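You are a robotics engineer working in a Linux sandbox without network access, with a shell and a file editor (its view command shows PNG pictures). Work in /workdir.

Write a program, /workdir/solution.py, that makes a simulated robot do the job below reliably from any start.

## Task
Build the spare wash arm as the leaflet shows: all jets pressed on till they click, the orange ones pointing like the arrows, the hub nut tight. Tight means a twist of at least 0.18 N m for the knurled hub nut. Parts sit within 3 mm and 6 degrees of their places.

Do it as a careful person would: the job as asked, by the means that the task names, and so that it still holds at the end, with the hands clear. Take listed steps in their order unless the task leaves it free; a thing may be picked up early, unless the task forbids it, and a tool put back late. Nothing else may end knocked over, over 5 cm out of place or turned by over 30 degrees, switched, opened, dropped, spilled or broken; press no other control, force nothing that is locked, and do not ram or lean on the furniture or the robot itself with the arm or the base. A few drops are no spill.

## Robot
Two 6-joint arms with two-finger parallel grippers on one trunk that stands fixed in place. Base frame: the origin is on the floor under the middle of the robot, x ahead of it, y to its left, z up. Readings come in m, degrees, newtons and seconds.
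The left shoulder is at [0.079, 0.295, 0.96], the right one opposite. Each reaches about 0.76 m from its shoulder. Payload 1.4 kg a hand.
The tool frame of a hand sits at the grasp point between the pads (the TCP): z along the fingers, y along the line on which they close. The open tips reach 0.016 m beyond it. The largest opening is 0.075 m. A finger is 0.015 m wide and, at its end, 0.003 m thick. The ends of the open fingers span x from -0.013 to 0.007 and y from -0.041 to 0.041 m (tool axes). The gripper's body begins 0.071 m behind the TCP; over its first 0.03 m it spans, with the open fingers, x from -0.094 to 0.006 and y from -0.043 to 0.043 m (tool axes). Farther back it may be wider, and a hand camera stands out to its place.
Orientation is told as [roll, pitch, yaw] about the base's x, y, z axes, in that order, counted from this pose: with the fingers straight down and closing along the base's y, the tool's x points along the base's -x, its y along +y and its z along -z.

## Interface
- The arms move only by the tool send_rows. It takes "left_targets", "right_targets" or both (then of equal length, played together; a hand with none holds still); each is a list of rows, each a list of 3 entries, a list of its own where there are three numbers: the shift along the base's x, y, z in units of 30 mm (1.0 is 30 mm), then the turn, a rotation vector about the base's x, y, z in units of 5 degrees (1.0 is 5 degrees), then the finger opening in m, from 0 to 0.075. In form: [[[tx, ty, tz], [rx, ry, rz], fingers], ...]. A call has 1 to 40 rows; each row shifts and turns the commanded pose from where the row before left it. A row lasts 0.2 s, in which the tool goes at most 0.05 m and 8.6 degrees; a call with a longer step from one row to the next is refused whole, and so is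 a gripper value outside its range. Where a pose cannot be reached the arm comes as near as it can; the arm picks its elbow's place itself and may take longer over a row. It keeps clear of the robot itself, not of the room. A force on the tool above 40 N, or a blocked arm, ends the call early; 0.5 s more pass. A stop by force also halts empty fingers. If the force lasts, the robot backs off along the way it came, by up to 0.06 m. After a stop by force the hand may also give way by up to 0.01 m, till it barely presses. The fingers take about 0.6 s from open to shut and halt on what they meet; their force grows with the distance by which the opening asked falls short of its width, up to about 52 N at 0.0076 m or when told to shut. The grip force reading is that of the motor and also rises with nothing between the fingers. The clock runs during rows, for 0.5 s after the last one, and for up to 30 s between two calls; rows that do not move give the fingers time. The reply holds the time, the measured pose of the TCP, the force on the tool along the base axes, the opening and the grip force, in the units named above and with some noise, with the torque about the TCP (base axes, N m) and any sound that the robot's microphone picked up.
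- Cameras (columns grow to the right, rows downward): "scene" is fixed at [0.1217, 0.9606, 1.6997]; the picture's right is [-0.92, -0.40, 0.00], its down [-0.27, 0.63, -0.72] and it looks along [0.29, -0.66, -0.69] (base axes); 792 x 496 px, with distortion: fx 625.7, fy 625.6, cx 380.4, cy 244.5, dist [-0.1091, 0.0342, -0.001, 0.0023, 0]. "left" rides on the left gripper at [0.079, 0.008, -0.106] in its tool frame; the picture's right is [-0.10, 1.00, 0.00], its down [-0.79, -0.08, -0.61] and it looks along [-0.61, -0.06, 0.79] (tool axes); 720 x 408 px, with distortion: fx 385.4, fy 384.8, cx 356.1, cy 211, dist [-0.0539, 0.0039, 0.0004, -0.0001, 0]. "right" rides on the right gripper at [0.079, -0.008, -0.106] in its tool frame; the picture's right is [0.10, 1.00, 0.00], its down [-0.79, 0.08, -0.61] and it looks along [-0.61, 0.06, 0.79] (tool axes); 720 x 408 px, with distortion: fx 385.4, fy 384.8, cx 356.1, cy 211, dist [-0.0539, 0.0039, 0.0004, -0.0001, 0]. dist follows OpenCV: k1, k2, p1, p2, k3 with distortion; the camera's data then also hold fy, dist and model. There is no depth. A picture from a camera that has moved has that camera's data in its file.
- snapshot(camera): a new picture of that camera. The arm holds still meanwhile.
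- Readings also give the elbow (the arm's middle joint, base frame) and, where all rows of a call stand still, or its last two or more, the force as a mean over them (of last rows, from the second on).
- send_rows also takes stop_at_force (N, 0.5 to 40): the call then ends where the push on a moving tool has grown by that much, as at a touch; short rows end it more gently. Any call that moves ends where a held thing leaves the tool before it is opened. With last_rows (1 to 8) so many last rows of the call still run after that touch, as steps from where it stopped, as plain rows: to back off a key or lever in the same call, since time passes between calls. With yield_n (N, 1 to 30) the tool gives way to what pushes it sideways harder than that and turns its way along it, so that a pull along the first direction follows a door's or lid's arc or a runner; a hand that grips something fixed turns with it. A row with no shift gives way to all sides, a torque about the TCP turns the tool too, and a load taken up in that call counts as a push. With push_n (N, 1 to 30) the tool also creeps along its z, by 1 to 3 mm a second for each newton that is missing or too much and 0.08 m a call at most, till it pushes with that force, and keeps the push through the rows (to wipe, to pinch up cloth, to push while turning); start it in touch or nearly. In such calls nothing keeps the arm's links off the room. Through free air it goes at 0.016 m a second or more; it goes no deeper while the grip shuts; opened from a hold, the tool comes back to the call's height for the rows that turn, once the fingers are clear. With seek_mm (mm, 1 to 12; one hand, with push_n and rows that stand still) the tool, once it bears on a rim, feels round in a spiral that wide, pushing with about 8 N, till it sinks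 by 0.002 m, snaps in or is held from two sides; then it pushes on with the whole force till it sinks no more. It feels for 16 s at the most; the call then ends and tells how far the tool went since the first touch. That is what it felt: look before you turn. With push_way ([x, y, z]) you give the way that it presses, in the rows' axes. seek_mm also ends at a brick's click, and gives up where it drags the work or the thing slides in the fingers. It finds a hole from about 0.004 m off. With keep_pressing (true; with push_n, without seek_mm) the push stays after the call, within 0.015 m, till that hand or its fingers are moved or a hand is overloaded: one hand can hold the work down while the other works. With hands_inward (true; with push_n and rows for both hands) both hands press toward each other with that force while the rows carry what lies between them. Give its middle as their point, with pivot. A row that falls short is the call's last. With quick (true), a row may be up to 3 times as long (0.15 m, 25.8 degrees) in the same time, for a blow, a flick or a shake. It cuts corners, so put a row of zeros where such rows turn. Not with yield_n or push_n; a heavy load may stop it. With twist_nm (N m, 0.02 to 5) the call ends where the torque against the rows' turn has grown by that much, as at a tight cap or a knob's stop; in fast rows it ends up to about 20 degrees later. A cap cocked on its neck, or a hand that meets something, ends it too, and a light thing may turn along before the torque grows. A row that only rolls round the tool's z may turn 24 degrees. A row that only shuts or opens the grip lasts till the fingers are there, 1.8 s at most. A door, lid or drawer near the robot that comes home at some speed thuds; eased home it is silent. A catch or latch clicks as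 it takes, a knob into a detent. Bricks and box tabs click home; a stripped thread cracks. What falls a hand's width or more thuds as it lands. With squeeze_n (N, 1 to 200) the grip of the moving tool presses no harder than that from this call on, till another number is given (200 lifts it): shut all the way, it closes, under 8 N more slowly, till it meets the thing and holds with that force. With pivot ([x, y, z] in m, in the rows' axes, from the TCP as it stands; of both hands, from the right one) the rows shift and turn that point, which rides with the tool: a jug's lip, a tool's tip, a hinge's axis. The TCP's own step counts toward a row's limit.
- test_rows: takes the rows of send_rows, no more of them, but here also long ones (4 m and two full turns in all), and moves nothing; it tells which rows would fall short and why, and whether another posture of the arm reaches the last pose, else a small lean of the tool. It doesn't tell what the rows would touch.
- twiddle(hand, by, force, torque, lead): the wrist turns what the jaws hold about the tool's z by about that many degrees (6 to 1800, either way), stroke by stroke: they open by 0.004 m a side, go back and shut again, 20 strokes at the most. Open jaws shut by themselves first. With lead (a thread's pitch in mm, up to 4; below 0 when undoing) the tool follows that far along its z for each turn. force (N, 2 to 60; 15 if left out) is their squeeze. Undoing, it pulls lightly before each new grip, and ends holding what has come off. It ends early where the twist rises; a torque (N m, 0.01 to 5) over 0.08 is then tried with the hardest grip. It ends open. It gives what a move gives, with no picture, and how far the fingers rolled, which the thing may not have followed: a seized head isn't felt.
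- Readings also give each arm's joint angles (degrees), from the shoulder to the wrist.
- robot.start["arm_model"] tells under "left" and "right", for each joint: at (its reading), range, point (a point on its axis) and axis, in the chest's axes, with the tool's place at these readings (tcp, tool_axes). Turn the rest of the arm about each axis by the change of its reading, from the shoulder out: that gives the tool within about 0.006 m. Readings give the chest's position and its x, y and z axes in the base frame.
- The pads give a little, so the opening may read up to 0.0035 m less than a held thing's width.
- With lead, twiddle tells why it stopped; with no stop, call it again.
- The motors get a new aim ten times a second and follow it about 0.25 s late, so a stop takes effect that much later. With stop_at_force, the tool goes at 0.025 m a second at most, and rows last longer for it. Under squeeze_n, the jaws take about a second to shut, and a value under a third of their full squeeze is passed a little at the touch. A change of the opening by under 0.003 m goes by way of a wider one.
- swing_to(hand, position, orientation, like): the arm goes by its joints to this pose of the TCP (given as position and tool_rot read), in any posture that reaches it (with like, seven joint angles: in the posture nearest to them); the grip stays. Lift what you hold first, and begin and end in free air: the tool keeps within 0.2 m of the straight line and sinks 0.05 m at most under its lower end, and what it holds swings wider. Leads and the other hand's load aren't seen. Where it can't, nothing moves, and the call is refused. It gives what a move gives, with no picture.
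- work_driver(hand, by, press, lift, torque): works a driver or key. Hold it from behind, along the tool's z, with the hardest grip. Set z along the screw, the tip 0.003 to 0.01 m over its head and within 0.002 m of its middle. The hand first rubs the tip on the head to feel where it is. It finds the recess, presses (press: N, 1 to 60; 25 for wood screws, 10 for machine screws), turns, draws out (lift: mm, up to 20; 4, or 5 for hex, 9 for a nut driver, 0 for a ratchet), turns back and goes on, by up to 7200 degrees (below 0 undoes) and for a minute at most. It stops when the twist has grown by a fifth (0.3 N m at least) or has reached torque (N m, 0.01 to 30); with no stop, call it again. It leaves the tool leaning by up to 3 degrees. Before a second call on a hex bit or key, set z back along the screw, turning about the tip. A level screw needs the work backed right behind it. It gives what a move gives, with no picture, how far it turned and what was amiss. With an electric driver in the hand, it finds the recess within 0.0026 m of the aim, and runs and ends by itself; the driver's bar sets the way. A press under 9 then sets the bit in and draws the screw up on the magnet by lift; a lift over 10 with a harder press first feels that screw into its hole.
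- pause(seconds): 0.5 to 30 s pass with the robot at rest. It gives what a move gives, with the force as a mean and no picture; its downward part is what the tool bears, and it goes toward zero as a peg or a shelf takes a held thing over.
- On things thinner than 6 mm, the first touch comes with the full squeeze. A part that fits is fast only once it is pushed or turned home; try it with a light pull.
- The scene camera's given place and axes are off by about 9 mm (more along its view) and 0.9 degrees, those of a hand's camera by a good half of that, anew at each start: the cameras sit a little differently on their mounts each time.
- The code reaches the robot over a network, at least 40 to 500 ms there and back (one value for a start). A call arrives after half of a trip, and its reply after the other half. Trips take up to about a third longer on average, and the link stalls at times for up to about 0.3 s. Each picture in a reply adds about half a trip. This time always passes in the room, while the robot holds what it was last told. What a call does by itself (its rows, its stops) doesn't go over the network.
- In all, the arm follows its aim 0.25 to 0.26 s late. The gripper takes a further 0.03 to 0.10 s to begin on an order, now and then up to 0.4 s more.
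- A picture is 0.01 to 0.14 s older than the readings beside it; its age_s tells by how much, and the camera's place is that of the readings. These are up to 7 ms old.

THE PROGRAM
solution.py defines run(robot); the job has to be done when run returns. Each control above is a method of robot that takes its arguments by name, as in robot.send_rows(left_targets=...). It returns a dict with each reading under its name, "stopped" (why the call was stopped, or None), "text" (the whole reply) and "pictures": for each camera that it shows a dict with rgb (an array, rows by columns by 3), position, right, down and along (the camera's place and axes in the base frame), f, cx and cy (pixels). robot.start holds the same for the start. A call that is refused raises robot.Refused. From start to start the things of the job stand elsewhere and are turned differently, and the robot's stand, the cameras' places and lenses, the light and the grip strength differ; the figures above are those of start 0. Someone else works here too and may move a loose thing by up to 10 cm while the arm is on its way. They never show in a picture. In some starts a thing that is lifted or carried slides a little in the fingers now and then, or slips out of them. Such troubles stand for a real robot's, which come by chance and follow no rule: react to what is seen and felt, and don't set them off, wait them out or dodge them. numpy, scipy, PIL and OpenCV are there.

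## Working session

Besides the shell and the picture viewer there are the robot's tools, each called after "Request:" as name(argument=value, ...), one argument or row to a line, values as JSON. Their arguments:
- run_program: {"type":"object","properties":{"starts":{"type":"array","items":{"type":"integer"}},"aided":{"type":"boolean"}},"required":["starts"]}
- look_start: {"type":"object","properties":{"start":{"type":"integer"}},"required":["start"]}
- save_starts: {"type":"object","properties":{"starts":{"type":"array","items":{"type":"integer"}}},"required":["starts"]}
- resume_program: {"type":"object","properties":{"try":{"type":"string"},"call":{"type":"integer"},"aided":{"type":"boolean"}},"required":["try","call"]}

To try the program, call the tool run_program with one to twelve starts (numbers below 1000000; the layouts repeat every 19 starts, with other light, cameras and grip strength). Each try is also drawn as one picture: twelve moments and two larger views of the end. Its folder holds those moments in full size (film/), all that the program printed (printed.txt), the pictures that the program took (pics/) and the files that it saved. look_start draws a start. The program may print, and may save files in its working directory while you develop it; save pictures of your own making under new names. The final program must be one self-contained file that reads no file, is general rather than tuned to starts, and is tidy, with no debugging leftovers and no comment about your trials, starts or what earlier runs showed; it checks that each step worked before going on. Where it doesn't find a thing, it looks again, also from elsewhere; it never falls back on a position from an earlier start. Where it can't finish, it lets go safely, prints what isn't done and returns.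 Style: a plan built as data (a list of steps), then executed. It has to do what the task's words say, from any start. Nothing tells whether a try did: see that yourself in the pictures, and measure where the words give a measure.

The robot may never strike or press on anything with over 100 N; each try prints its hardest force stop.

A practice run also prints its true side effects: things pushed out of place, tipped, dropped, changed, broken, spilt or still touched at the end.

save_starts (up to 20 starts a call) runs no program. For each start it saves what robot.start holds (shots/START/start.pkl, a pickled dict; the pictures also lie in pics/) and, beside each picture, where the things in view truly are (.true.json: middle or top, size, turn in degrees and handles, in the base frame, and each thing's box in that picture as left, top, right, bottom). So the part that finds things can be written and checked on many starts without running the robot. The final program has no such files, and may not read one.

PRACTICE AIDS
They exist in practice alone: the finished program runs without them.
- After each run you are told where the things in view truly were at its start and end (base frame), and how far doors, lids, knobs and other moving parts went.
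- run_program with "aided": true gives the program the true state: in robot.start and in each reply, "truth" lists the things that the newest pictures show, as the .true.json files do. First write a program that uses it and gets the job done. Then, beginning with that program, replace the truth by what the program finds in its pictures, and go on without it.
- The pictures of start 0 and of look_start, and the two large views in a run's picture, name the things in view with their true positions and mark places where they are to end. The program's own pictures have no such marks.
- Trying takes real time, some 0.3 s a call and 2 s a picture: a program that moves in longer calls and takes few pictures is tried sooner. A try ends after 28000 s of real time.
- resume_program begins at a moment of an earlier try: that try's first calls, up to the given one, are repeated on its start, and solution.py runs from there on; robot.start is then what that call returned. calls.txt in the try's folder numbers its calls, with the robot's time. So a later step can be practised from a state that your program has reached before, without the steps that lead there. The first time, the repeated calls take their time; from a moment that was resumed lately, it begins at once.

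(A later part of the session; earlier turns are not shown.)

Request:
run_program(
  starts=[190,191,192,193,195,196,197,198,199,200,201,202],
  aided=true,
)

```text
start 190: the program ran to its end; ended at 1059 s after 532 calls; force stops 0; side effects: none; picture: runs/029_start190/film.png
truly, at the start (base frame, m): drive jet middle [0.38, 0.007, 0.756], turned -131.0 degrees; slip ring middle [0.548, 0.339, 0.75], turned 109.0 degrees; bearing collar middle [0.537, 0.422, 0.746], turned 105.0 degrees; hub seal middle [0.46, 0.04, 0.752], turned -99.0 degrees; round jet middle [0.494, 0.22, 0.756], turned 46.0 degrees; round jet middle [0.382, 0.287, 0.756], turned 94.0 degrees; round jet middle [0.498, -0.049, 0.756], turned 63.0 degrees; round jet middle [0.362, -0.101, 0.756], turned 6.0 degrees; drive jet middle [0.344, 0.061, 0.754], turned 113.0 degrees; knurled hub nut middle [0.37, 0.134, 0.756], turned -5.0 degrees
truly, at the end (base frame, m): drive jet middle [0.44, -0.065, 0.772], turned -90.0 degrees; slip ring middle [0.449, 0.11, 0.768], turned 173.0 degrees; bearing collar middle [0.449, 0.111, 0.778], turned 69.0 degrees; hub seal middle [0.449, 0.11, 0.788], turned -76.0 degrees; round jet middle [0.451, 0.175, 0.772], turned 34.0 degrees; round jet middle [0.452, 0.228, 0.772], turned 88.0 degrees; round jet middle [0.448, 0.045, 0.772], turned 59.0 degrees; round jet middle [0.447, -0.008, 0.772], turned 2.0 degrees; drive jet middle [0.458, 0.285, 0.772], turned 87.0 degrees; knurled hub nut middle [0.449, 0.11, 0.8], turned -21.0 degrees; spare wash arm middle [0.449, 0.11, 0.778], turned -91.0 degrees
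31 the round jet does not lie as noted
168 the drive jet does not lie as noted
174 the arm was stopped on its way
The hub nut holds 0.45 N m.
end 532 calls 122 pics 1716 s real 134 cpu; votes 21984

start 191: the program ran to its end; ended at 1078 s after 620 calls; force stops 0; side effects: none; picture: runs/029_start191/film.png
truly, at the start (base frame, m): drive jet middle [0.386, 0.209, 0.756], turned -176.0 degrees; slip ring middle [0.369, 0.07, 0.752], turned 112.0 degrees; bearing collar middle [0.491, 0.108, 0.754], turned -83.0 degrees; hub seal middle [0.449, -0.325, 0.752], turned 162.0 degrees; round jet middle [0.534, 0.243, 0.749], turned -177.0 degrees; round jet middle [0.505, -0.097, 0.756], turned -102.0 degrees; round jet middle [0.564, -0.328, 0.756], turned 115.0 degrees; round jet middle [0.473, -0.162, 0.756], turned 89.0 degrees; drive jet middle [0.536, -0.385, 0.748], turned -149.0 degrees; knurled hub nut middle [0.36, -0.321, 0.756], turned 44.0 degrees; green work board middle [0.53, -0.05, 0.744], turned -90.0 degrees; spare wash arm middle [0.565, -0.05, 0.778], turned -90.0 degrees
truly, at the end (base frame, m): drive jet middle [0.517, 0.071, 0.772], turned 75.0 degrees; slip ring middle [0.472, -0.098, 0.768], turned 77.0 degrees; bearing collar middle [0.472, -0.098, 0.778], turned -126.0 degrees; hub seal middle [0.472, -0.097, 0.788], turned 113.0 degrees; round jet middle [0.499, 0.017, 0.772], turned 81.0 degrees; round jet middle [0.487, -0.034, 0.772], turned -106.0 degrees; round jet middle [0.445, -0.213, 0.772], turned 120.0 degrees; round jet middle [0.457, -0.161, 0.772], turned 75.0 degrees; knurled hub nut middle [0.472, -0.098, 0.8], turned 29.0 degrees; spare wash arm middle [0.472, -0.098, 0.778], turned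 -103.0 degrees
160 the round jet did not go on
492 the hub nut does not lie as noted
532 the nut is not seen on the hub
545 the nut is not seen on the hub
558 the nut is not seen on the hub
570 the nut is not seen on the hub
586 the nut is not seen on the hub
598 the nut is not seen on the hub
The hub nut holds 0.47 N m.
end 620 calls 124 pics 1852 s real 131 cpu; votes 22141

start 192: the program ran to its end; ended at 1174 s after 526 calls; force stops 0; side effects: none; picture: runs/029_start192/film.png
truly, at the start (base frame, m): drive jet middle [0.413, 0.227, 0.756], turned 71.0 degrees; slip ring middle [0.467, 0.116, 0.752], turned 89.0 degrees; bearing collar middle [0.527, 0.288, 0.752], turned -36.0 degrees; hub seal middle [0.444, 0.042, 0.752], turned -93.0 degrees; round jet middle [0.461, 0.266, 0.756], turned -100.0 degrees; round jet middle [0.388, 0.03, 0.751], turned -50.0 degrees; round jet middle [0.416, -0.331, 0.748], turned -54.0 degrees; round jet middle [0.423, -0.231, 0.756], turned -164.0 degrees; drive jet middle [0.514, -0.122, 0.756], turned 122.0 degrees; knurled hub nut middle [0.526, 0.061, 0.756], turned 1.0 degrees; green work board middle [0.58, 0.0, 0.744], turned -90.0 degrees; spare wash arm middle [0.615, 0.0, 0.778], turned -90.0 degrees
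truly, at the end (base frame, m): drive jet middle [0.511, 0.006, 0.772], turned 84.0 degrees; slip ring middle [0.492, -0.168, 0.768], turned 48.0 degrees; bearing collar middle [0.493, -0.168, 0.778], turned -180.0 degrees; hub seal middle [0.492, -0.168, 0.788], turned -88.0 degrees; round jet middle [0.501, -0.05, 0.772], turned -125.0 degrees; round jet middle [0.497, -0.103, 0.772], turned -89.0 degrees; round jet middle [0.484, -0.286, 0.772], turned -47.0 degrees; round jet middle [0.488, -0.233, 0.772], turned -156.0 degrees; drive jet middle [0.474, -0.342, 0.772], turned -94.0 degrees; knurled hub nut middle [0.492, -0.168, 0.8], turned -17.0 degrees; spare wash arm middle [0.492, -0.168, 0.778], turned -94.0 degrees
295 the slip ring was not made out in the fingers
417 the hub nut does not lie as noted
452 the nut is not seen on the hub
466 the nut is not seen on the hub
The hub nut holds 0.48 N m.
end 526 calls 120 pics 1814 s real 132 cpu; votes 21255

start 193: the program ran to its end; ended at 1058 s after 588 calls; force stops 0; side effects: none; picture: runs/029_start193/film.png
truly, at the start (base frame, m): drive jet middle [0.39, 0.057, 0.756], turned 14.0 degrees; slip ring middle [0.353, 0.14, 0.752], turned -105.0 degrees; bearing collar middle [0.422, -0.046, 0.754], turned 32.0 degrees; hub seal middle [0.531, 0.263, 0.752], turned -148.0 degrees; round jet middle [0.361, -0.02, 0.756], turned -171.0 degrees; round jet middle [0.432, 0.213, 0.756], turned 48.0 degrees; round jet middle [0.45, 0.138, 0.756], turned 121.0 degrees; round jet middle [0.609, -0.358, 0.748], turned -152.0 degrees; drive jet middle [0.581, -0.258, 0.756], turned -42.0 degrees; knurled hub nut middle [0.411, -0.265, 0.756], turned 113.0 degrees; green work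 board middle [0.53, 0.0, 0.744], turned -90.0 degrees; spare wash arm middle [0.565, 0.0, 0.778], turned -90.0 degrees
truly, at the end (base frame, m): drive jet middle [0.485, 0.095, 0.772], turned 88.0 degrees; slip ring middle [0.481, -0.08, 0.768], turned -147.0 degrees; bearing collar middle [0.48, -0.079, 0.778], turned 49.0 degrees; hub seal middle [0.481, -0.08, 0.788], turned 166.0 degrees; round jet middle [0.48, -0.145, 0.772], turned 159.0 degrees; round jet middle [0.48, 0.038, 0.772], turned 38.0 degrees; round jet middle [0.48, -0.015, 0.772], turned 120.0 degrees; round jet middle [0.48, -0.198, 0.772], turned -121.0 degrees; drive jet middle [0.475, -0.255, 0.772], turned -90.0 degrees; knurled hub nut middle [0.48, -0.08, 0.8], turned 115.0 degrees; spare wash arm middle [0.48, -0.08, 0.778], turned -90.0 degrees
267 the drive jet did not go on
517 the wash arm is not where it was
552 the wash arm is not where it was
The hub nut holds 0.58 N m.
end 588 calls 110 pics 1873 s real 135 cpu; votes 21920

start 195: the program ran to its end; ended at 868 s after 449 calls; force stops 0; side effects: none; picture: runs/029_start195/film.png
truly, at the start (base frame, m): drive jet middle [0.417, 0.015, 0.756], turned 35.0 degrees; slip ring middle [0.545, 0.222, 0.752], turned -13.0 degrees; bearing collar middle [0.526, 0.111, 0.754], turned -156.0 degrees; hub seal middle [0.628, -0.204, 0.752], turned -75.0 degrees; round jet middle [0.416, 0.302, 0.756], turned -108.0 degrees; round jet middle [0.493, 0.205, 0.756], turned -34.0 degrees; round jet middle [0.425, 0.12, 0.756], turned -161.0 degrees; round jet middle [0.421, -0.211, 0.756], turned 9.0 degrees; drive jet middle [0.537, -0.133, 0.756], turned 23.0 degrees; knurled hub nut middle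 [0.413, -0.068, 0.756], turned -55.0 degrees; green work board middle [0.58, 0.05, 0.744], turned -90.0 degrees; spare wash arm middle [0.615, 0.05, 0.778], turned -90.0 degrees
truly, at the end (base frame, m): drive jet middle [0.493, 0.296, 0.772], turned 90.0 degrees; slip ring middle [0.491, 0.121, 0.768], turned -22.0 degrees; bearing collar middle [0.491, 0.121, 0.778], turned -156.0 degrees; hub seal middle [0.491, 0.121, 0.788], turned -47.0 degrees; round jet middle [0.488, 0.239, 0.772], turned -117.0 degrees; round jet middle [0.489, 0.186, 0.772], turned -32.0 degrees; round jet middle [0.492, 0.056, 0.772], turned -159.0 degrees; round jet middle [0.493, 0.003, 0.772], turned 32.0 degrees; drive jet middle [0.489, -0.054, 0.772], turned -88.0 degrees; knurled hub nut middle [0.491, 0.121, 0.8], turned -66.0 degrees; spare wash arm middle [0.491, 0.121, 0.778], turned -89.0 degrees
The hub nut holds 0.45 N m.
end 449 calls 106 pics 1483 s real 110 cpu; votes 22072

start 196: the program ran to its end; ended at 889 s after 501 calls; force stops 0; side effects: none; picture: runs/029_start196/film.png
truly, at the start (base frame, m): drive jet middle [0.325, 0.166, 0.756], turned 170.0 degrees; slip ring middle [0.447, 0.217, 0.752], turned 9.0 degrees; bearing collar middle [0.386, 0.316, 0.754], turned -16.0 degrees; hub seal middle [0.375, -0.002, 0.752], turned -90.0 degrees; round jet middle [0.434, 0.011, 0.756], turned -126.0 degrees; round jet middle [0.322, -0.044, 0.756], turned 90.0 degrees; round jet middle [0.325, 0.048, 0.756], turned 1.0 degrees; round jet middle [0.523, -0.22, 0.756], turned 27.0 degrees; drive jet middle [0.335, -0.121, 0.756], turned -64.0 degrees; knurled hub nut middle [0.375, -0.07, 0.756], turned -90.0 degrees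; green work board middle [0.48, 0.05, 0.744], turned -90.0 degrees; spare wash arm middle [0.515, 0.05, 0.778], turned -90.0 degrees
truly, at the end (base frame, m): slip ring middle [0.471, 0.079, 0.768], turned -6.0 degrees; bearing collar middle [0.472, 0.079, 0.778], turned -49.0 degrees; hub seal middle [0.472, 0.079, 0.788], turned -91.0 degrees; round jet middle [0.474, 0.144, 0.772], turned -76.0 degrees; round jet middle [0.468, 0.014, 0.772], turned 111.0 degrees; round jet middle [0.477, 0.197, 0.772], turned 31.0 degrees; round jet middle [0.466, -0.039, 0.772], turned 43.0 degrees; drive jet middle [0.458, -0.096, 0.772], turned -92.0 degrees; knurled hub nut middle [0.471, 0.079, 0.8], turned -74.0 degrees; spare wash arm middle [0.471, 0.079, 0.778], turned -93.0 degrees; green work board middle [0.48, 0.05, 0.744], turned -90.0 degrees
The hub nut holds 0.47 N m.
end 501 calls 99 pics 1562 s real 105 cpu; votes 18301

start 197: the program ran to its end; ended at 1187 s after 568 calls; force stops 0; side effects: none; picture: runs/029_start197/film.png
truly, at the start (base frame, m): drive jet middle [0.534, -0.03, 0.756], turned -98.0 degrees; slip ring middle [0.413, 0.001, 0.752], turned 116.0 degrees; bearing collar middle [0.419, -0.123, 0.754], turned -74.0 degrees; hub seal middle [0.397, -0.28, 0.751], turned -79.0 degrees; round jet middle [0.499, 0.149, 0.756], turned 95.0 degrees; round jet middle [0.547, 0.23, 0.748], turned -131.0 degrees; round jet middle [0.493, -0.459, 0.748], turned -18.0 degrees; round jet middle [0.504, -0.132, 0.756], turned -148.0 degrees; drive jet middle [0.453, -0.361, 0.756], turned -47.0 degrees; knurled hub nut middle [0.538, -0.205, 0.756], turned -164.0 degrees; green work board middle [0.58, -0.1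, 0.744], turned -90.0 degrees; spare wash arm middle [0.615, -0.1, 0.778], turned -90.0 degrees
truly, at the end (base frame, m): drive jet middle [0.56, 0.001, 0.772], turned 66.0 degrees; slip ring middle [0.49, -0.159, 0.768], turned 71.0 degrees; bearing collar middle [0.49, -0.159, 0.778], turned -79.0 degrees; hub seal middle [0.49, -0.159, 0.788], turned 13.0 degrees; round jet middle [0.514, -0.099, 0.772], turned 62.0 degrees; round jet middle [0.534, -0.05, 0.772], turned -173.0 degrees; round jet middle [0.444, -0.268, 0.772], turned -7.0 degrees; round jet middle [0.465, -0.219, 0.772], turned -169.0 degrees; drive jet middle [0.418, -0.319, 0.772], turned -112.0 degrees; knurled hub nut middle [0.489, -0.159, 0.8], turned -172.0 degrees; spare wash arm middle [0.489, -0.159, 0.778], turned -112.0 degrees
545 the wash arm is not where it was
The hub nut holds 0.48 N m.
end 568 calls 113 pics 2006 s real 127 cpu; votes 20840

start 198: the program ran to its end; ended at 898 s after 467 calls; force stops 0; side effects: none; picture: runs/029_start198/film.png
truly, at the start (base frame, m): drive jet middle [0.544, 0.165, 0.756], turned -71.0 degrees; slip ring middle [0.556, 0.425, 0.744], turned -105.0 degrees; bearing collar middle [0.521, -0.223, 0.746], turned -72.0 degrees; hub seal middle [0.441, 0.017, 0.752], turned -161.0 degrees; round jet middle [0.544, 0.21, 0.756], turned -97.0 degrees; round jet middle [0.391, 0.25, 0.749], turned -87.0 degrees; round jet middle [0.522, 0.008, 0.756], turned -103.0 degrees; round jet middle [0.468, -0.085, 0.756], turned 116.0 degrees; drive jet middle [0.508, -0.084, 0.756], turned 8.0 degrees; knurled hub nut middle [0.468, 0.122, 0.756], turned -130.0 degrees; green work board middle [0.58, 0.1,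 0.744], turned -90.0 degrees; spare wash arm middle [0.615, 0.1, 0.778], turned -90.0 degrees
truly, at the end (base frame, m): drive jet middle [0.52, 0.347, 0.772], turned 84.0 degrees; slip ring middle [0.5, 0.174, 0.768], turned -141.0 degrees; bearing collar middle [0.5, 0.174, 0.778], turned -39.0 degrees; hub seal middle [0.5, 0.173, 0.788], turned -177.0 degrees; round jet middle [0.51, 0.291, 0.772], turned -107.0 degrees; round jet middle [0.506, 0.238, 0.772], turned 118.0 degrees; round jet middle [0.495, 0.108, 0.772], turned -55.0 degrees; round jet middle [0.49, 0.056, 0.772], turned 105.0 degrees; drive jet middle [0.48, -0.001, 0.772], turned -94.0 degrees; knurled hub nut middle [0.5, 0.173, 0.8], turned -129.0 degrees; spare wash arm middle [0.5, 0.173, 0.778], turned -95.0 degrees
28 the round jet does not lie as noted
The hub nut holds 0.53 N m.
end 467 calls 104 pics 1493 s real 122 cpu; votes 19073

start 199: the program ran to its end; ended at 940 s after 464 calls; force stops 0; side effects: none; picture: runs/029_start199/film.png
truly, at the start (base frame, m): drive jet middle [0.428, 0.394, 0.748], turned 179.0 degrees; slip ring middle [0.321, 0.001, 0.752], turned 172.0 degrees; bearing collar middle [0.369, 0.398, 0.746], turned -11.0 degrees; hub seal middle [0.437, 0.156, 0.752], turned 91.0 degrees; round jet middle [0.392, -0.022, 0.756], turned 131.0 degrees; round jet middle [0.372, 0.297, 0.756], turned 87.0 degrees; round jet middle [0.302, -0.119, 0.756], turned 145.0 degrees; round jet middle [0.326, -0.202, 0.756], turned 166.0 degrees; drive jet middle [0.449, 0.03, 0.756], turned -71.0 degrees; knurled hub nut middle [0.361, -0.26, 0.748], turned -71.0 degrees; green work board middle [0.48, 0.05, 0.744], turned -90.0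 degrees; spare wash arm middle [0.515, 0.05, 0.778], turned -90.0 degrees
truly, at the end (base frame, m): drive jet middle [0.481, 0.251, 0.772], turned 86.0 degrees; slip ring middle [0.468, 0.077, 0.768], turned -150.0 degrees; bearing collar middle [0.468, 0.077, 0.778], turned -35.0 degrees; hub seal middle [0.468, 0.077, 0.788], turned 76.0 degrees; round jet middle [0.471, 0.142, 0.772], turned -172.0 degrees; round jet middle [0.474, 0.195, 0.772], turned 64.0 degrees; round jet middle [0.466, 0.012, 0.772], turned 172.0 degrees; round jet middle [0.463, -0.041, 0.772], turned 175.0 degrees; drive jet middle [0.456, -0.098, 0.772], turned -92.0 degrees; knurled hub nut middle [0.469, 0.077, 0.8], turned -16.0 degrees; spare wash arm middle [0.469, 0.077, 0.778], turned -92.0 degrees; green work board middle [0.48, 0.05, 0.744], turned -90.0 degrees
321 the hub nut does not lie as noted
The hub nut holds 0.47 N m.
end 464 calls 99 pics 1596 s real 101 cpu; votes 19896

start 200: the program ran to its end; ended at 912 s after 417 calls; force stops 0; side effects: none; picture: runs/029_start200/film.png
truly, at the start (base frame, m): drive jet middle [0.336, 0.095, 0.748], turned -23.0 degrees; slip ring middle [0.361, 0.17, 0.752], turned 141.0 degrees; bearing collar middle [0.372, 0.288, 0.754], turned 164.0 degrees; hub seal middle [0.399, 0.034, 0.752], turned 31.0 degrees; round jet middle [0.513, 0.293, 0.756], turned -70.0 degrees; round jet middle [0.564, 0.389, 0.748], turned -155.0 degrees; round jet middle [0.506, -0.053, 0.756], turned -179.0 degrees; round jet middle [0.398, -0.115, 0.756], turned -89.0 degrees; drive jet middle [0.385, -0.18, 0.756], turned -130.0 degrees; knurled hub nut middle [0.382, -0.237, 0.754], turned -1.0 degrees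; green work board middle [0.53, 0.05, 0.744], turned -90.0 degrees; spare wash arm middle [0.565, 0.05, 0.778], turned -90.0 degrees
truly, at the end (base frame, m): drive jet middle [0.471, 0.279, 0.772], turned 87.0 degrees; slip ring middle [0.461, 0.104, 0.768], turned 129.0 degrees; bearing collar middle [0.461, 0.104, 0.778], turned 141.0 degrees; hub seal middle [0.461, 0.104, 0.788], turned 35.0 degrees; round jet middle [0.463, 0.169, 0.772], turned -94.0 degrees; round jet middle [0.464, 0.222, 0.772], turned -179.0 degrees; round jet middle [0.459, 0.039, 0.772], turned -179.0 degrees; round jet middle [0.457, -0.014, 0.772], turned -103.0 degrees; drive jet middle [0.45, -0.071, 0.772], turned -91.0 degrees; knurled hub nut middle [0.461, 0.104, 0.8], turned -38.0 degrees; spare wash arm middle [0.461, 0.104, 0.778], turned -92.0 degrees
The hub nut holds 0.44 N m.
end 417 calls 89 pics 1581 s real 90 cpu; votes 18254

start 201: the program ran to its end; ended at 987 s after 515 calls; force stops 0; side effects: none; picture: runs/029_start201/film.png
truly, at the start (base frame, m): drive jet middle [0.48, 0.044, 0.756], turned -59.0 degrees; slip ring middle [0.639, 0.232, 0.751], turned -81.0 degrees; bearing collar middle [0.465, -0.035, 0.754], turned 16.0 degrees; hub seal middle [0.65, -0.294, 0.752], turned -148.0 degrees; round jet middle [0.463, 0.202, 0.756], turned -129.0 degrees; round jet middle [0.545, 0.195, 0.756], turned 25.0 degrees; round jet middle [0.603, 0.032, 0.756], turned -97.0 degrees; round jet middle [0.455, -0.108, 0.756], turned 120.0 degrees; drive jet middle [0.51, -0.295, 0.756], turned 145.0 degrees; knurled hub nut middle [0.582, -0.252, 0.756], turned 135.0 degrees; green work board middle [0.63, -0.05, 0.744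], turned -90.0 degrees; spare wash arm middle [0.665, -0.05, 0.778], turned -90.0 degrees
truly, at the end (base frame, m): drive jet middle [0.535, 0.012, 0.772], turned 73.0 degrees; slip ring middle [0.483, -0.155, 0.768], turned -79.0 degrees; bearing collar middle [0.483, -0.155, 0.778], turned 3.0 degrees; hub seal middle [0.483, -0.155, 0.788], turned -146.0 degrees; round jet middle [0.515, -0.042, 0.772], turned -152.0 degrees; round jet middle [0.501, -0.093, 0.772], turned -5.0 degrees; round jet middle [0.466, -0.218, 0.772], turned -111.0 degrees; round jet middle [0.452, -0.269, 0.772], turned 88.0 degrees; drive jet middle [0.432, -0.323, 0.772], turned -104.0 degrees; knurled hub nut middle [0.483, -0.155, 0.8], turned 139.0 degrees; spare wash arm middle [0.483, -0.155, 0.778], turned -105.0 degrees
The hub nut holds 0.46 N m.
end 515 calls 116 pics 1649 s real 125 cpu; votes 18307

start 202: the program ran to its end; ended at 1033 s after 573 calls; force stops 0; side effects: none; picture: runs/029_start202/film.png
truly, at the start (base frame, m): slip ring middle [0.488, 0.094, 0.752], turned -81.0 degrees; bearing collar middle [0.361, -0.226, 0.754], turned -178.0 degrees; hub seal middle [0.43, -0.335, 0.744], turned -78.0 degrees; round jet middle [0.359, -0.028, 0.756], turned -89.0 degrees; round jet middle [0.432, 0.255, 0.756], turned -4.0 degrees; round jet middle [0.528, -0.265, 0.756], turned -101.0 degrees; round jet middle [0.469, -0.099, 0.756], turned 162.0 degrees; drive jet middle [0.552, -0.309, 0.748], turned 96.0 degrees; knurled hub nut middle [0.489, -0.017, 0.756], turned 93.0 degrees
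truly, at the end (base frame, m): slip ring middle [0.469, 0.069, 0.768], turned -104.0 degrees; bearing collar middle [0.469, 0.069, 0.778], turned -152.0 degrees; hub seal middle [0.469, 0.068, 0.788], turned -40.0 degrees; round jet middle [0.472, 0.133, 0.772], turned -61.0 degrees; round jet middle [0.464, -0.05, 0.772], turned -87.0 degrees; round jet middle [0.466, 0.003, 0.772], turned 153.0 degrees; drive jet middle [0.456, -0.106, 0.772], turned -92.0 degrees; knurled hub nut middle [0.469, 0.068, 0.8], turned 81.0 degrees; spare wash arm middle [0.469, 0.068, 0.778], turned -93.0 degrees
403 the bearing collar did not go on
The hub nut holds 0.44 N m.
end 573 calls 119 pics 1762 s real 135 cpu; votes 14250
```

```bash
cd /workdir/runs; for d in 029_start191 029_start192 029_start193 029_start197; do echo == $d; sed -n '/^put on the hub nut/,$p' $d/log.txt | grep -v "^        " | cut -c1-220; done; ls 029_start191
```

```text
== 029_start191
put on the hub nut [490 calls 778s cpu 100]
  pick 490 right hub nut leaning 0.68 [ 351.96 -316.96  752.47] h-116 cost 1.3 y64 t10 -> y-0 t-10 [ 393.34 -289.4   748.06]
      fit 492 board 0.69 66 2.4
  TROUBLE 492 the hub nut does not lie as noted
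    inspect 495 hub nut None 44.0 []
    inspect 495 hub nut None 50.4 []
    inspect 495 hub nut None 56.8 []
    inspect 495 hub nut None 60.0 []
  pick 495 right hub nut flat 0.75 [ 350.5  -320.63  748.  ] h0 cost 0.2 y0 t-0 -> y10 t-0 False
      fit 499 board 0.72 41 0.8
    width 0.0399
      look 504 [-2.3   0.29 43.42  0.43 -0.   99.78] true ['[-2.0 -1.0 96] y143 T1']
      look 506 [-0.09 -3.09 27.95 -0.62  0.36 99.75] true ['[0.0 -4.0 81] y143 T1']
      look 509 [  1.5   -1.55  21.42  -0.47   0.41 101.62] true ['[2.0 -2.0 74] y145 T1']
    lined 513 [  0.17  -0.27  18.75   0.03   0.24 101.09] inhand [-0.59 -0.    0.04  0.12 -0.31 -0.  ]
    pressed True [ 0.98 -0.05  8.01] y11 t-1 101.3 F 4.9
    inspect 520 hub nut [ 0.04  0.06  0.7   0.27 -0.15  0.  ] 52.0 ['[0.0 0.0 61] y145 T0']
tighten the hub nut [520 calls 831s cpu 109]
    inspect 522 hub nut [ 0.27  0.44  0.01 -0.2   0.28 -0.  ] 52.7 ['[0.0 0.0 61] y145 T0']
    inspect 532 hub nut None 52.7 ['[0.0 0.0 60] y-24 T0']
  TROUBLE 532 the nut is not seen on the hub
    inspect 536 hub nut [-0.19  0.12 -1.98 -0.14 -0.18  0.  ] 52.7 ['[0.0 0.0 60] y-24 T0']
    inspect 545 hub nut None 50.7 ['[0.0 -0.0 58] y170 T0']
  TROUBLE 545 the nut is not seen on the hub
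    inspect 549 hub nut [-0.17  0.22 -1.17 -0.2   0.19 -0.  ] 50.7 ['[0.0 -0.0 58] y170 T0']
    inspect 558 hub nut None 49.6 ['[0.0 -0.0 57] y2 T0']
  TROUBLE 558 the nut is not seen on the hub
    inspect 562 hub nut [-0.19  0.15 -1.4  -0.31 -0.16 -0.  ] 49.6 ['[0.0 -0.0 57] y2 T0']
    inspect 570 hub nut None 48.2 ['[-0.0 0.0 55] y193 T0']
  TROUBLE 570 the nut is not seen on the hub
    inspect 574 hub nut [-0.13  0.27 -1.17 -0.21 -0.11 -0.  ] 48.2 ['[-0.0 0.0 55] y193 T0']
    inspect 586 hub nut None 47.0 ['[0.0 0.0 54] y24 T0']
  TROUBLE 586 the nut is not seen on the hub
    inspect 590 hub nut [-0.08  0.27 -1.47 -0.22 -0.25  0.  ] 47.0 ['[0.0 0.0 54] y24 T0']
    inspect 598 hub nut None 45.5 ['[0.0 0.0 53] y217 T0']
  TROUBLE 598 the nut is not seen on the hub
    inspect 602 hub nut [-0.08  0.3  -1.21 -0.38 -0.23  0.  ] 45.5 ['[0.0 0.0 53] y217 T0']
      > 606 stopped in row 19 (right hand): the torque grew by the amount asked; the commanded pose is now the measured one
    wind 0.47
    inspect 619 hub nut [ 0.19  0.02 -0.68  0.08 -0.22 -0.  ] 44.3 ['[0.0 0.0 52] y132 T0']
take the hands away [619 calls 1072s cpu 131]
== 029_start192
put on the hub nut [413 calls 870s cpu 108]
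  pick 413 right hub nut flat 0.82 [428.72 -13.16 749.3 ] h0 cost 0.3 y10 t-0 -> y-8 t-0 False
  TROUBLE 417 the hub nut does not lie as noted
    inspect 420 hub nut None 44.0 []
    inspect 420 hub nut None 50.4 []
    inspect 420 hub nut None 56.8 []
    inspect 420 hub nut None 60.0 []
  pick 420 right hub nut flat 0.72 [448.56  71.07 749.24] h0 cost 1.2 y40 t20 -> y12 t20 False
      fit 424 wash 0.74 159 1.0
    width 0.0402
      look 429 [ 0.08  2.4  45.05  0.31 -0.32 60.3 ] true ['[0.0 1.0 98] y91 T0']
      look 431 [ 0.13 -0.08 29.51 -0.19  0.03 59.85] true ['[-0.0 -1.0 82] y91 T1']
      look 434 [ 0.35 -0.25 23.02 -0.6   0.14 59.9 ] true ['[-0.0 -1.0 76] y91 T1']
    lined 434 [ 0.35 -0.25 23.02 -0.6   0.14 59.9 ] inhand [ 0.65  0.51  0.54  0.32 -0.3  -0.  ]
    pressed True [1.45 0.53 8.66] y12 t19 59.6 F 7.0
    inspect 442 hub nut [-0.09  0.27 -0.43  0.1  -0.08  0.  ] 52.7 ['[0.0 0.0 61] y91 T0']
tighten the hub nut [442 calls 927s cpu 115]
    inspect 444 hub nut [-0.26  0.06  0.19 -0.14  0.33  0.  ] 52.2 ['[0.0 0.0 61] y91 T0']
    inspect 452 hub nut None 52.4 ['[0.0 0.0 59] y-79 T0']
  TROUBLE 452 the nut is not seen on the hub
    inspect 456 hub nut [-0.06 -0.06 -1.22 -0.11  0.24  0.  ] 52.4 ['[0.0 0.0 59] y-79 T0']
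    inspect 466 hub nut None 51.2 ['[0.0 0.0 58] y113 T0']
  TROUBLE 466 the nut is not seen on the hub
    inspect 470 hub nut [-0.24 -0.06 -1.63  0.2   0.21  0.  ] 51.2 ['[0.0 0.0 58] y113 T0']
    inspect 478 hub nut [-0.33 -0.04 -1.27 -0.13  0.21  0.  ] 49.6 ['[0.0 0.0 57] y-54 T0']
    inspect 486 hub nut [-0.25 -0.05 -1.33  0.2   0.3  -0.  ] 48.3 ['[0.0 0.0 55] y136 T0']
    inspect 498 hub nut [-0.22 -0.   -1.37  0.05  0.31  0.  ] 47.0 ['[0.0 0.0 54] y-31 T0']
    inspect 506 hub nut [-0.15  0.07 -1.1  -0.16  0.13  0.  ] 45.6 ['[0.0 -0.0 52] y160 T0']
      > 511 stopped in row 17 (right hand): the torque grew by the amount asked; the commanded pose is now the measured one
    wind 0.48
    inspect 525 hub nut [ 0.11  0.2  -1.05  0.06 -0.28  0.  ] 44.5 ['[0.0 0.0 52] y77 T0']
take the hands away [525 calls 1167s cpu 132]
== 029_start193
put on the hub nut [406 calls 657s cpu 78]
  pick 406 right hub nut flat 0.71 [ 400.59 -265.98  750.33] h-1 cost 0.7 y9 t5 -> y30 t5 False
      fit 409 board 0.73 67 2.2
      fit 411 board 0.62 42 0.8
    width 0.04
      look 416 [  0.5    2.4   48.27   0.87  -0.17 110.23] true ['[1.0 2.0 101] y224 T1']
      look 418 [  0.06   2.63  28.71   0.05   0.07 109.71] true ['[1.0 2.0 82] y223 T1']
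      look 421 [  0.53  -0.52  19.54  -1.33   1.05 108.61] true ['[1.0 -1.0 72] y222 T2']
    lined 421 [  0.53  -0.52  19.54  -1.33   1.05 108.61] inhand [ 0.14 -0.    0.16  0.2  -0.15  0.  ]
    pressed True [0.92 0.27 8.05] y28 t3 108.0 F 4.8
    inspect 429 hub nut [ 0.19  0.09  0.43  0.03  0.15 -0.  ] 52.1 ['[0.0 0.0 61] y221 T0']
tighten the hub nut [429 calls 698s cpu 83]
    inspect 431 hub nut [ 0.79 -0.1  -0.35  0.15 -0.26 -0.  ] 52.5 ['[0.0 0.0 61] y221 T0']
    inspect 442 hub nut [ 0.02 -0.07 -0.7   0.3  -0.31 -0.  ] 52.1 ['[0.0 0.0 59] y51 T0']
    inspect 453 hub nut [ 0.01 -0.14 -1.51 -0.08  0.21  0.  ] 51.4 ['[0.0 0.0 58] y240 T0']
    inspect 461 hub nut [-0.19 -0.21 -1.79 -0.01  0.4  -0.  ] 49.9 ['[0.0 0.0 57] y71 T0']
    inspect 471 hub nut [-0.08 -0.08 -1.12  0.27  0.03 -0.  ] 48.1 ['[0.0 0.0 55] y262 T0']
    inspect 480 hub nut [-0.18 -0.18 -1.6   0.53 -0.45  0.  ] 47.0 ['[0.0 0.0 54] y93 T0']
    inspect 489 hub nut [-0.15 -0.08 -1.34  0.39 -0.13 -0.  ] 45.4 ['[0.0 0.0 52] y-75 T0']
      > 495 stopped in row 17 (right hand): the torque grew by the amount asked; the commanded pose is now the measured one
    wind 0.48
      fit 517 wash 0.11 519 2.8
      fit 517 wash 0.21 443 3.2
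  TROUBLE 517 the wash arm is not where it was
    inspect 522 hub nut [-0.08 -0.08 -0.83  0.57 -0.44  0.  ] 44.1 ['[0.0 0.0 52] y208 T0']
      > 529 stopped in row 2 (right hand): the torque grew by the amount asked; the commanded pose is now the measured one
    wind 0.45
      fit 552 wash 0.16 243 4.5
      fit 552 wash 0.17 347 3.5
  TROUBLE 552 the wash arm is not where it was
  slide 555 [ 480.79 -134.15  751.32] -> [460.79 -80.55 751.32]
    now [ 0.19  7.55 -0.09  0.    0.   -0.07]
    inspect 570 hub nut [ 0.48  0.1   0.59 -0.29  0.11  0.  ] 43.3 ['[0.0 0.0 52] y206 T0']
      > 578 stopped in row 2 (right hand): the torque grew by the amount asked; the commanded pose is now the measured one
    wind 0.58
    inspect 587 hub nut [ 0.25  0.23  0.17  0.16  0.08 -0.  ] 43.8 ['[0.0 0.0 52] y205 T0']
take the hands away [587 calls 1052s cpu 135]
== 029_start197
put on the hub nut [432 calls 839s cpu 93]
  pick 432 right hub nut flat 0.79 [ 465.08 -440.27  743.07] h0 cost 0.2 y-20 t-0 -> y40 t-0 False
    width 0.0406
      look 443 [  0.05   2.71  44.07   0.5   -0.41 151.  ] true ['[0.0 3.0 96] y-43 T0']
      look 445 [  0.57   1.13  26.31  -0.18   0.16 150.77] true ['[1.0 1.0 78] y-43 T0']
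      look 448 [ -0.23   1.04  23.41  -0.49   0.32 149.6 ] true ['[0.0 1.0 76] y-44 T0']
    lined 450 [  0.08  -0.13  21.69  -0.71   0.74 149.61] inhand [ 0.58 -0.19 -0.03 -0.12  0.06 -0.  ]
    pressed True [0.97 0.05 7.63] y39 t-2 149.7 F 7.4
    inspect 458 hub nut [-0.02  0.02  1.29 -0.11  0.2  -0.  ] 51.6 ['[0.0 0.0 61] y-44 T0']
tighten the hub nut [458 calls 888s cpu 98]
    inspect 460 hub nut [ 0.18  0.16 -0.15 -0.41  0.58  0.  ] 52.9 ['[0.0 0.0 61] y-44 T0']
    inspect 471 hub nut [-0.07  0.03 -1.2  -0.26  0.63 -0.  ] 52.8 ['[0.0 0.0 60] y147 T0']
    inspect 483 hub nut [ 0.12  0.14 -1.04 -0.42  0.35 -0.  ] 51.6 ['[0.0 0.0 58] y-19 T0']
    inspect 491 hub nut [ 0.16  0.19 -1.42 -0.31  0.7   0.  ] 50.5 ['[0.0 0.0 57] y171 T0']
    inspect 499 hub nut [ 0.08  0.18 -1.43 -0.32  0.46  0.  ] 49.1 ['[0.0 0.0 55] y2 T0']
    inspect 507 hub nut [ 0.16  0.23 -1.31 -0.24  0.44 -0.  ] 47.7 ['[0.0 0.0 54] y193 T0']
    inspect 515 hub nut [ 0.09  0.12 -1.3  -0.16  0.58 -0.  ] 46.4 ['[0.0 0.0 52] y24 T0']
      > 520 stopped in row 17 (right hand): the torque grew by the amount asked; the commanded pose is now the measured one
    wind 0.38
      fit 545 wash 0.15 188 4.3
      fit 545 wash 0.24 228 3.0
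  TROUBLE 545 the wash arm is not where it was
    inspect 551 hub nut [-0.11  0.15 -1.27 -0.42  0.38 -0.  ] 45.1 ['[0.0 0.0 52] y-58 T0']
      > 558 stopped in row 2 (right hand): the torque grew by the amount asked; the commanded pose is now the measured one
    wind 0.48
    inspect 567 hub nut [-0.25  0.04 -0.15 -0.1   0.02 -0.  ] 43.8 ['[-0.0 0.0 52] y-60 T0']
take the hands away [567 calls 1180s cpu 127]
calls.txt
film
film.png
log.txt
o0160_trouble.jpg
o0492_trouble.jpg
o0532_trouble.jpg
o0545_trouble.jpg
o0558_trouble.jpg
o0570_trouble.jpg
o0586_trouble.jpg
o0598_trouble.jpg
pics
printed.txt
solution.py
states.pkl
```

```bash
cd /workdir/dev; cat p3_shapes.py load.py; cat t44.py
```

```text
# ---------------------------------------------------------------- the things and their outlines

# Each kind of loose part: outer radius, height, radius of its bore, rounding of its rims, tone.
Kind = namedtuple("Kind", "name radius height bore bevel tone")
ROUND_JET = Kind("round jet", 0.0094, 0.016, 0.0, 0.0011, "blue")
DRIVE_JET = Kind("drive jet", 0.0095, 0.016, 0.0, 0.0012, "orange")
SLIP_RING = Kind("slip ring", 0.020, 0.008, 0.0125, 0.0005, "white")
COLLAR = Kind("bearing collar", 0.026, 0.012, 0.0125, 0.0005, "black")
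SEAL = Kind("hub seal", 0.0185, 0.008, 0.0125, 0.0015, "red")
NUT = Kind("hub nut", 0.0208, 0.016, 0.0125, 0.0005, "yellow")
STOCK = {NUT: 1, COLLAR: 1, SEAL: 1, SLIP_RING: 1, ROUND_JET: 4, DRIVE_JET: 2}
JET_DOT, JET_DOT_TOP, JET_SOCKET = 0.002, 0.0168, 0.0055
NOZZLE_LOW, NOZZLE_HIGH = np.array([0.006, -0.0045, 0.008]), np.array([0.0198, 0.0045, 0.0151])

# The wash arm's own axes: x along it, z up, the origin under its hub.
DECK, PEG_TOP, HUB_TOP = 0.016, 0.024, 0.060
PEG_RADIUS, HUB_RADIUS = 0.005, 0.012
INNER_PEGS, OUTER_PEGS, ARROW_X = (-0.118, -0.065, 0.065, 0.118), (-0.175, 0.175), 0.149
WASH_CORNERS = np.array([(0.2, -0.015), (0.2, 0.015), (0, 0.033), (-0.2, 0.015), (-0.2, -0.015), (0, -0.033)])
ARROW = np.array([(3.0, -11.2), (3.0, 1.7), (7.5, 1.7), (0, 12.1), (-7.5, 1.7), (-3.0, 1.7), (-3.0, -11.2)]) / 1000

# The board's own axes: x along it, the origin in the middle of its top.
BOARD_HALF, BOARD_THICKNESS = np.array([0.28, 0.18]), 0.008
BOARD_CORNERS = BOARD_HALF * [(1, -1), (1, 1), (-1, 1), (-1, -1)]
TABLE_HEIGHT = 0.75  # a common one; the pictures tell the true height

# A finger in the tool's axes, y counted outward from its pad: its outer front edge, its pad's rim, its back and its root.
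FINGER_OUTER = np.array([(5.4, 3.1, 16), (6.6, 7.3, -12.8), (6.6, 18.6, -40), (7, 25, -58)]) / 1000
FINGER_PAD = np.array([(5.4, 0.4, 16), (-6, 0.4, 16), (-20, 0.4, 0), (-37, 0.4, -28), (-58, 0.4, -58)]) / 1000
FINGER_BACK = np.array([(-6, 3.1, 16), (-20, 5.5, 0), (-37, 13, -28), (-58, 25, -58)]) / 1000
FINGER_ROOT = np.array([(x, y, z) for x in (9, -60) for y in (-45, 27) for z in (-59, -75)]) / 1000
TIP, WIDEST = 0.016, 0.075

WASH_OUTLINE = polygon(WASH_CORNERS, 0.004, margin=0.008)
BOARD_OUTLINE = polygon(BOARD_CORNERS, 0.008, margin=0.004)
NOZZLE_OUTLINE = polygon([(NOZZLE_LOW[0], NOZZLE_LOW[1]), (NOZZLE_HIGH[0], NOZZLE_LOW[1]),
                          (NOZZLE_HIGH[0], NOZZLE_HIGH[1]), (NOZZLE_LOW[0], NOZZLE_HIGH[1])], 0.001, margin=0.0007)
SLOT = pose((0.02, 0, 0.0115), rot((0, np.pi / 2, 0)))
SLOT_EDGES = moved_edges(flat_edges(polygon(np.array([(1, -3), (1, 3), (-1, 3), (-1, -3)]) / 1000, 0.0005, 0.0003), 0, "dark"), SLOT)


def ground(board, points, margin=0.0):
    """The height of the board or the table under some points."""
    on_board = np.all(np.abs(apply(inv(board), points)[..., :2]) < BOARD_HALF + margin, axis=-1)
    return board[2, 3] - np.where(on_board, 0, BOARD_THICKNESS)


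def blade_width(along):
    """Half the wash arm's width at a place along it."""
    return 0.033 - 0.09 * np.abs(along)


def finger_points(points, side, opening):
    return points * (1, side, 1) + (0, side * opening / 2, 0)


def finger_edges(opening):
    rows = []
    for side in (-1, 1):
        outer, pad = finger_points(FINGER_OUTER, side, opening), finger_points(FINGER_PAD, side, opening)
        lines = [(a, b, (0, side, 0)) for a, b in zip(outer[:2], outer[1:3])]
        lines += [(a, b, (0, -side, 0)) for a, b in zip(pad[:3], pad[1:4])]
        for a, b, outward in lines:
            share = np.linspace(0, 1, int(np.linalg.norm(b - a) / 0.0018) + 2)[1:-1]
            rows.append(edge(a + np.outer(share, b - a), outward, unit(b - a), "dark"))
        rows.append(edge(pad[0] + np.outer((0.4, 0.5, 0.6), outer[0] - pad[0]), UP, (0, 1, 0), "dark", 3))
    return np.vstack(rows)


def finger_hulls(opening):
    """Groups of points whose hulls cover the fingers."""
    tip = np.vstack([FINGER_OUTER[:2], FINGER_PAD[:3], FINGER_BACK[:2]])
    shank = np.vstack([FINGER_OUTER[1:], FINGER_PAD[2:], FINGER_BACK[1:]])
    return [finger_points(points, side, opening) for side in (-1, 1) for points in (tip, shank, FINGER_ROOT)]


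def crosses_nozzle(points, eye):
    ray = eye - points
    ends = (np.array([NOZZLE_LOW - 0.0006, NOZZLE_HIGH + 0.0006])[:, None] - points) / np.where(np.abs(ray) < 1e-9, 1e-9, ray)
    return ends.min(axis=0).max(axis=1) < ends.max(axis=0).min(axis=1)


def nozzle_edges(eye):
    rows = [prism_edges(NOZZLE_OUTLINE, NOZZLE_LOW[2], NOZZLE_HIGH[2], 0.0007, eye, "orange")]
    for side in (-1, 1):
        corner = np.array([NOZZLE_HIGH[0], side * NOZZLE_HIGH[1], 0])
        if (eye[0] > corner[0]) != (side * eye[1] > NOZZLE_HIGH[1]):
            heights = np.linspace(NOZZLE_LOW[2] + 0.001, NOZZLE_HIGH[2] - 0.001, 5)
            rows.append(edge(corner - (0.0003, side * 0.0003, 0) + np.outer(heights, UP), (1, side, 0), UP, "orange"))
    rows = np.vstack(rows)
    behind = rows[:, :3] + 0.05 * unit(rows[:, :3] - eye)
    rows = rows[~hidden(behind, eye, 0, DRIVE_JET.radius + 0.0006, -0.0006, DRIVE_JET.height + 0.0006)]
    return np.vstack([rows, SLOT_EDGES]) if unit(eye - SLOT[:3, 3])[0] > 0.4 else rows


def bore_edges(kind, eye):
    """The rims of a ring's bore, as far as they stand against what is seen through it."""
    points, normals = circle(kind.bore, 40)
    rows = prism_edges((points, -normals), 0, kind.height, kind.bevel / 2, eye, kind.tone)
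    ray = eye - rows[:, :3]
    other_end = np.where(rows[:, 2] > kind.height / 2, 0, kind.height)
    crossing = rows[:, :2] + ray[:, :2] * ((other_end - rows[:, 2]) / np.where(ray[:, 2] == 0, 1e-9, ray[:, 2]))[:, None]
    rows[(rows[:, 2] > kind.height / 2) != (eye[2] > 0), 10] = 0.3
    return rows[np.linalg.norm(crossing, axis=1) < kind.bore - 0.0005]


def with_bright_face(kind, rows):
    """A pale ring's walls lie in shade, so the rims of its face count for more than the rest of its outline."""
    points, normals = circle(kind.bore, 40)
    rims = [flat_edges(shape, kind.height, kind.tone) for shape in (circle(kind.radius, 64), (points, -normals))]
    rows[:, 10] *= 0.5
    return np.vstack([rows[rows[:, 2] < kind.height - 0.001]] + rims)


def part_edges(kind, eye):
    """A part's outline in its own axes: z up, the origin in the middle of its foot, a nozzle along x."""
    shape = circle(kind.radius, 64 if kind.bore else 44)
    rows = np.vstack([prism_edges(shape, 0, kind.height, kind.bevel, eye, kind.tone),
                      flank_edges(kind.radius, 0.002, kind.height - 0.002, eye, kind.tone)])
    if kind.bore:
        rows = np.vstack([rows, bore_edges(kind, eye)])
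        return with_bright_face(kind, rows) if kind in (SLIP_RING, NUT) else rows
    if kind is DRIVE_JET:
        rows = np.vstack([rows[~crosses_nozzle(rows[:, :3], eye)], nozzle_edges(eye)])
    rise = unit(eye - UP * kind.height / 2)[2]
    if rise > 0.3 and kind is ROUND_JET:
        rows = np.vstack([rows, flat_edges(circle(JET_DOT, 12), JET_DOT_TOP, "dark")])
    if rise < -0.3:
        rows = np.vstack([rows, flat_edges(circle(JET_SOCKET, 16), 0, "dark")])
    return rows


def board_edges(eye):
    return prism_edges(BOARD_OUTLINE, -BOARD_THICKNESS, 0, 0.0005, eye, "green")


def arrow_heading(x, sense):
    """The way that the arrow near x points, as a yaw in the wash arm's axes."""
    return -np.sign(x) * sense * np.pi / 2


def part_hull(kind):
    return np.vstack([circle(kind.radius, 16)[0] + UP * z for z in (0, kind.height)] +
                     [NOZZLE_OUTLINE[0][::3] + UP * z for z in (NOZZLE_LOW[2], NOZZLE_HIGH[2]) if kind is DRIVE_JET])


def wash_hulls(mounted):
    """Groups of points whose hulls cover the wash arm and the parts on it."""
    blade = np.vstack([np.c_[WASH_CORNERS, np.full(6, z)] for z in (0, DECK)])
    hub = np.vstack([circle(HUB_RADIUS, 12)[0] + UP * z for z in (0, HUB_TOP)])
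    return [blade, hub] + [apply(seat, part_hull(kind)) for kind, seat in mounted]


def wash_edges(eye, sense, mounted):
    """The wash arm's outline with the parts on it, given as (kind, pose in the wash arm's axes)."""
    rows = [prism_edges(WASH_OUTLINE, 0, DECK, 0.003, eye, "grey", 0.3), flat_edges(circle(0.0078, 28), HUB_TOP, "dark")]
    rows += [flat_edges(circle(0.0017, 10, x), PEG_TOP, "dark") for x in INNER_PEGS + OUTER_PEGS]
    for x in (-ARROW_X, ARROW_X):
        arrow = flat_edges(polygon(ARROW, 0.002, margin=0.0008), DECK, "orange")
        rows.append(moved_edges(arrow, flat_pose(x, 0, 0, arrow_heading(x, sense) - np.pi / 2)))
    rows += [moved_edges(part_edges(kind, apply(inv(seat), eye)), seat) for kind, seat in mounted if not kind.bore]
    rows = np.vstack(rows)
    blockers = [(0, HUB_RADIUS, DECK, HUB_TOP)] + [(x, PEG_RADIUS, DECK, PEG_TOP) for x in INNER_PEGS + OUTER_PEGS]
    blockers += [(seat[0, 3], kind.radius, seat[2, 3], seat[2, 3] + kind.height) for kind, seat in mounted]
    lifted = rows[:, :3] + 0.001 * unit(eye - rows[:, :3])
    for x, radius, low, high in blockers:
        keep = ~hidden(lifted, eye, x, radius - 0.0004, low + 0.0004, high - 0.0004)
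        rows, lifted = rows[keep], lifted[keep]
    return rows
import glob,pickle,time,sys,os
os.environ['OMP_NUM_THREADS']='1';os.environ['OPENBLAS_NUM_THREADS']='1'
for _f in sorted(glob.glob('/workdir/dev/p[0-9]*_*.py')):
    if not _f.endswith('0.py'): exec(compile(open(_f).read(),_f,'exec'))
np.set_printoptions(precision=2,suppress=True,linewidth=200)
def draw(pic,model,place,z=1,im=None,col=(255,0,255)):
    if im is None: im=cv2.resize(np.ascontiguousarray(pic.rgb[...,::-1]).astype(np.uint8),None,fx=z,fy=z,interpolation=cv2.INTER_CUBIC)
    for u in pic.outline(model,place)[1]: cv2.circle(im,tuple(int(round(v)) for v in (u+.5)*z-.5),0 if z<3 else 1,col,-1)
    return im
def crop(im,c,r):
    im=cv2.copyMakeBorder(im,r,r,r,r,cv2.BORDER_CONSTANT); x,y=int(np.clip(c[0],0,im.shape[1]-2*r)),int(np.clip(c[1],0,im.shape[0]-2*r))
    return im[y:y+2*r,x:x+2*r].copy()
def grid(ims,n,out='/tmp/a.png'):
    ims=list(ims)
    while len(ims)%n: ims.append(ims[0]*0)
    cv2.imwrite(out,np.vstack([np.hstack(ims[i:i+n]) for i in range(0,len(ims),n)]))
import copy
def _plain(o):
    if isinstance(o,Kind): return ('KIND',o.name)
    if isinstance(o,(Sighting,Load)): return (type(o).__name__,[_plain(v) for v in o])
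    if isinstance(o,tuple): return ('T',[_plain(v) for v in o])
    if isinstance(o,list): return [_plain(v) for v in o]
    if isinstance(o,dict) and NUT in o: return ('KINDS',list(o.values()))
    return copy.deepcopy(o)
def _back(o):
    if isinstance(o,tuple):
        if o[0]=='KINDS': return dict(zip(STOCK,o[1]))
        if o[0]=='KIND': return [k for k in STOCK if k.name==o[1]][0]
        v=[_back(x) for x in o[1]];return tuple(v) if o[0]=='T' else globals()[o[0]](*v)
    if isinstance(o,list): return [_back(v) for v in o]
    return copy.deepcopy(o)
def dump(b):
    f=lambda o,no:{k:_plain(v) for k,v in o.__dict__.items() if k not in no}
    d=dict(bench=f(b,('belief','hands')),belief=f(b.belief,('linkages',)),hands=[f(h,('robot','belief','linkage','reply')) for h in b.hands])
    for h,e in zip(b.hands,d['hands']): e['reply']={k:v for k,v in h.reply.items() if k!='pictures'}
    return d
def restore(b,d):
    for o,e in zip([b,b.belief]+b.hands,[d['bench'],d['belief']]+d['hands']): o.__dict__.update({k:_back(v) for k,v in e.items()})
    return b
def records(folder):
    out=[]
    with open(folder+'/states.pkl','rb') as f:
        while True:
            try: out.append(pickle.load(f))
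            except Exception: return out
class Still:
    def __init__(s,start): s.start=start
def looks(folder):
    """Yields (record, bench before the look, hand, picture data) of a run."""
    import json
    R=records(folder);F=sorted((f for f in glob.glob(folder+'/pics/*.png') if '/000_' not in f),key=lambda f:int(os.path.basename(f).split('_')[0]))
    F=F[len(F)-max([r['k'] for r in R if r['what']=='look']+[0]):] if R[0].get('resumed') else F
    for r in R[1:]:
        if r['what']!='look': continue
        def get(r=r):
            f=F[r['k']-1];data=json.load(open(f[:-3]+'json'));data['rgb']=cv2.imread(f)[...,::-1].copy()
            robot=Still(R[0]['start']);robot.snapshot=lambda camera:dict(text='',pictures={camera:data})
            b=restore(Bench(robot),r['state']);return b,b.hands[r['side']=='right']
        yield r,get
exec(open('/workdir/dev/load.py').read())
K={k.name:k for k in STOCK};ims=[];E={}
class B: pass
for d,n,name,seat,z,pd,wash in pickle.load(open('/tmp/seated.pkl','rb')):
    p=Picture.__new__(Picture);p.__dict__.update(pd);b=B();b.wash=wash;k=K[name]
    s=Bench.inspect(b,p,k,seat)
    e=None if s is None or z is None else (seat[2,3]+s[2]-z)*1e3
    if e is None or abs(e)>1.2: print(d,n,name,z,e)
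    else: E.setdefault(name,[]).append(e)
    if name==sys.argv[1] and len(ims)<18:
        pl=inv(p.camera)@wash@seat@(nudge(s) if s is not None else np.eye(4));ims.append(crop(draw(p,partial(part_edges,k),pl,2),p.project(pl[None,:3,3])[0]*2,130))
for k,v in E.items(): print(k,len(v),np.mean(v).round(2),np.std(v).round(2))
grid(ims,6)
```

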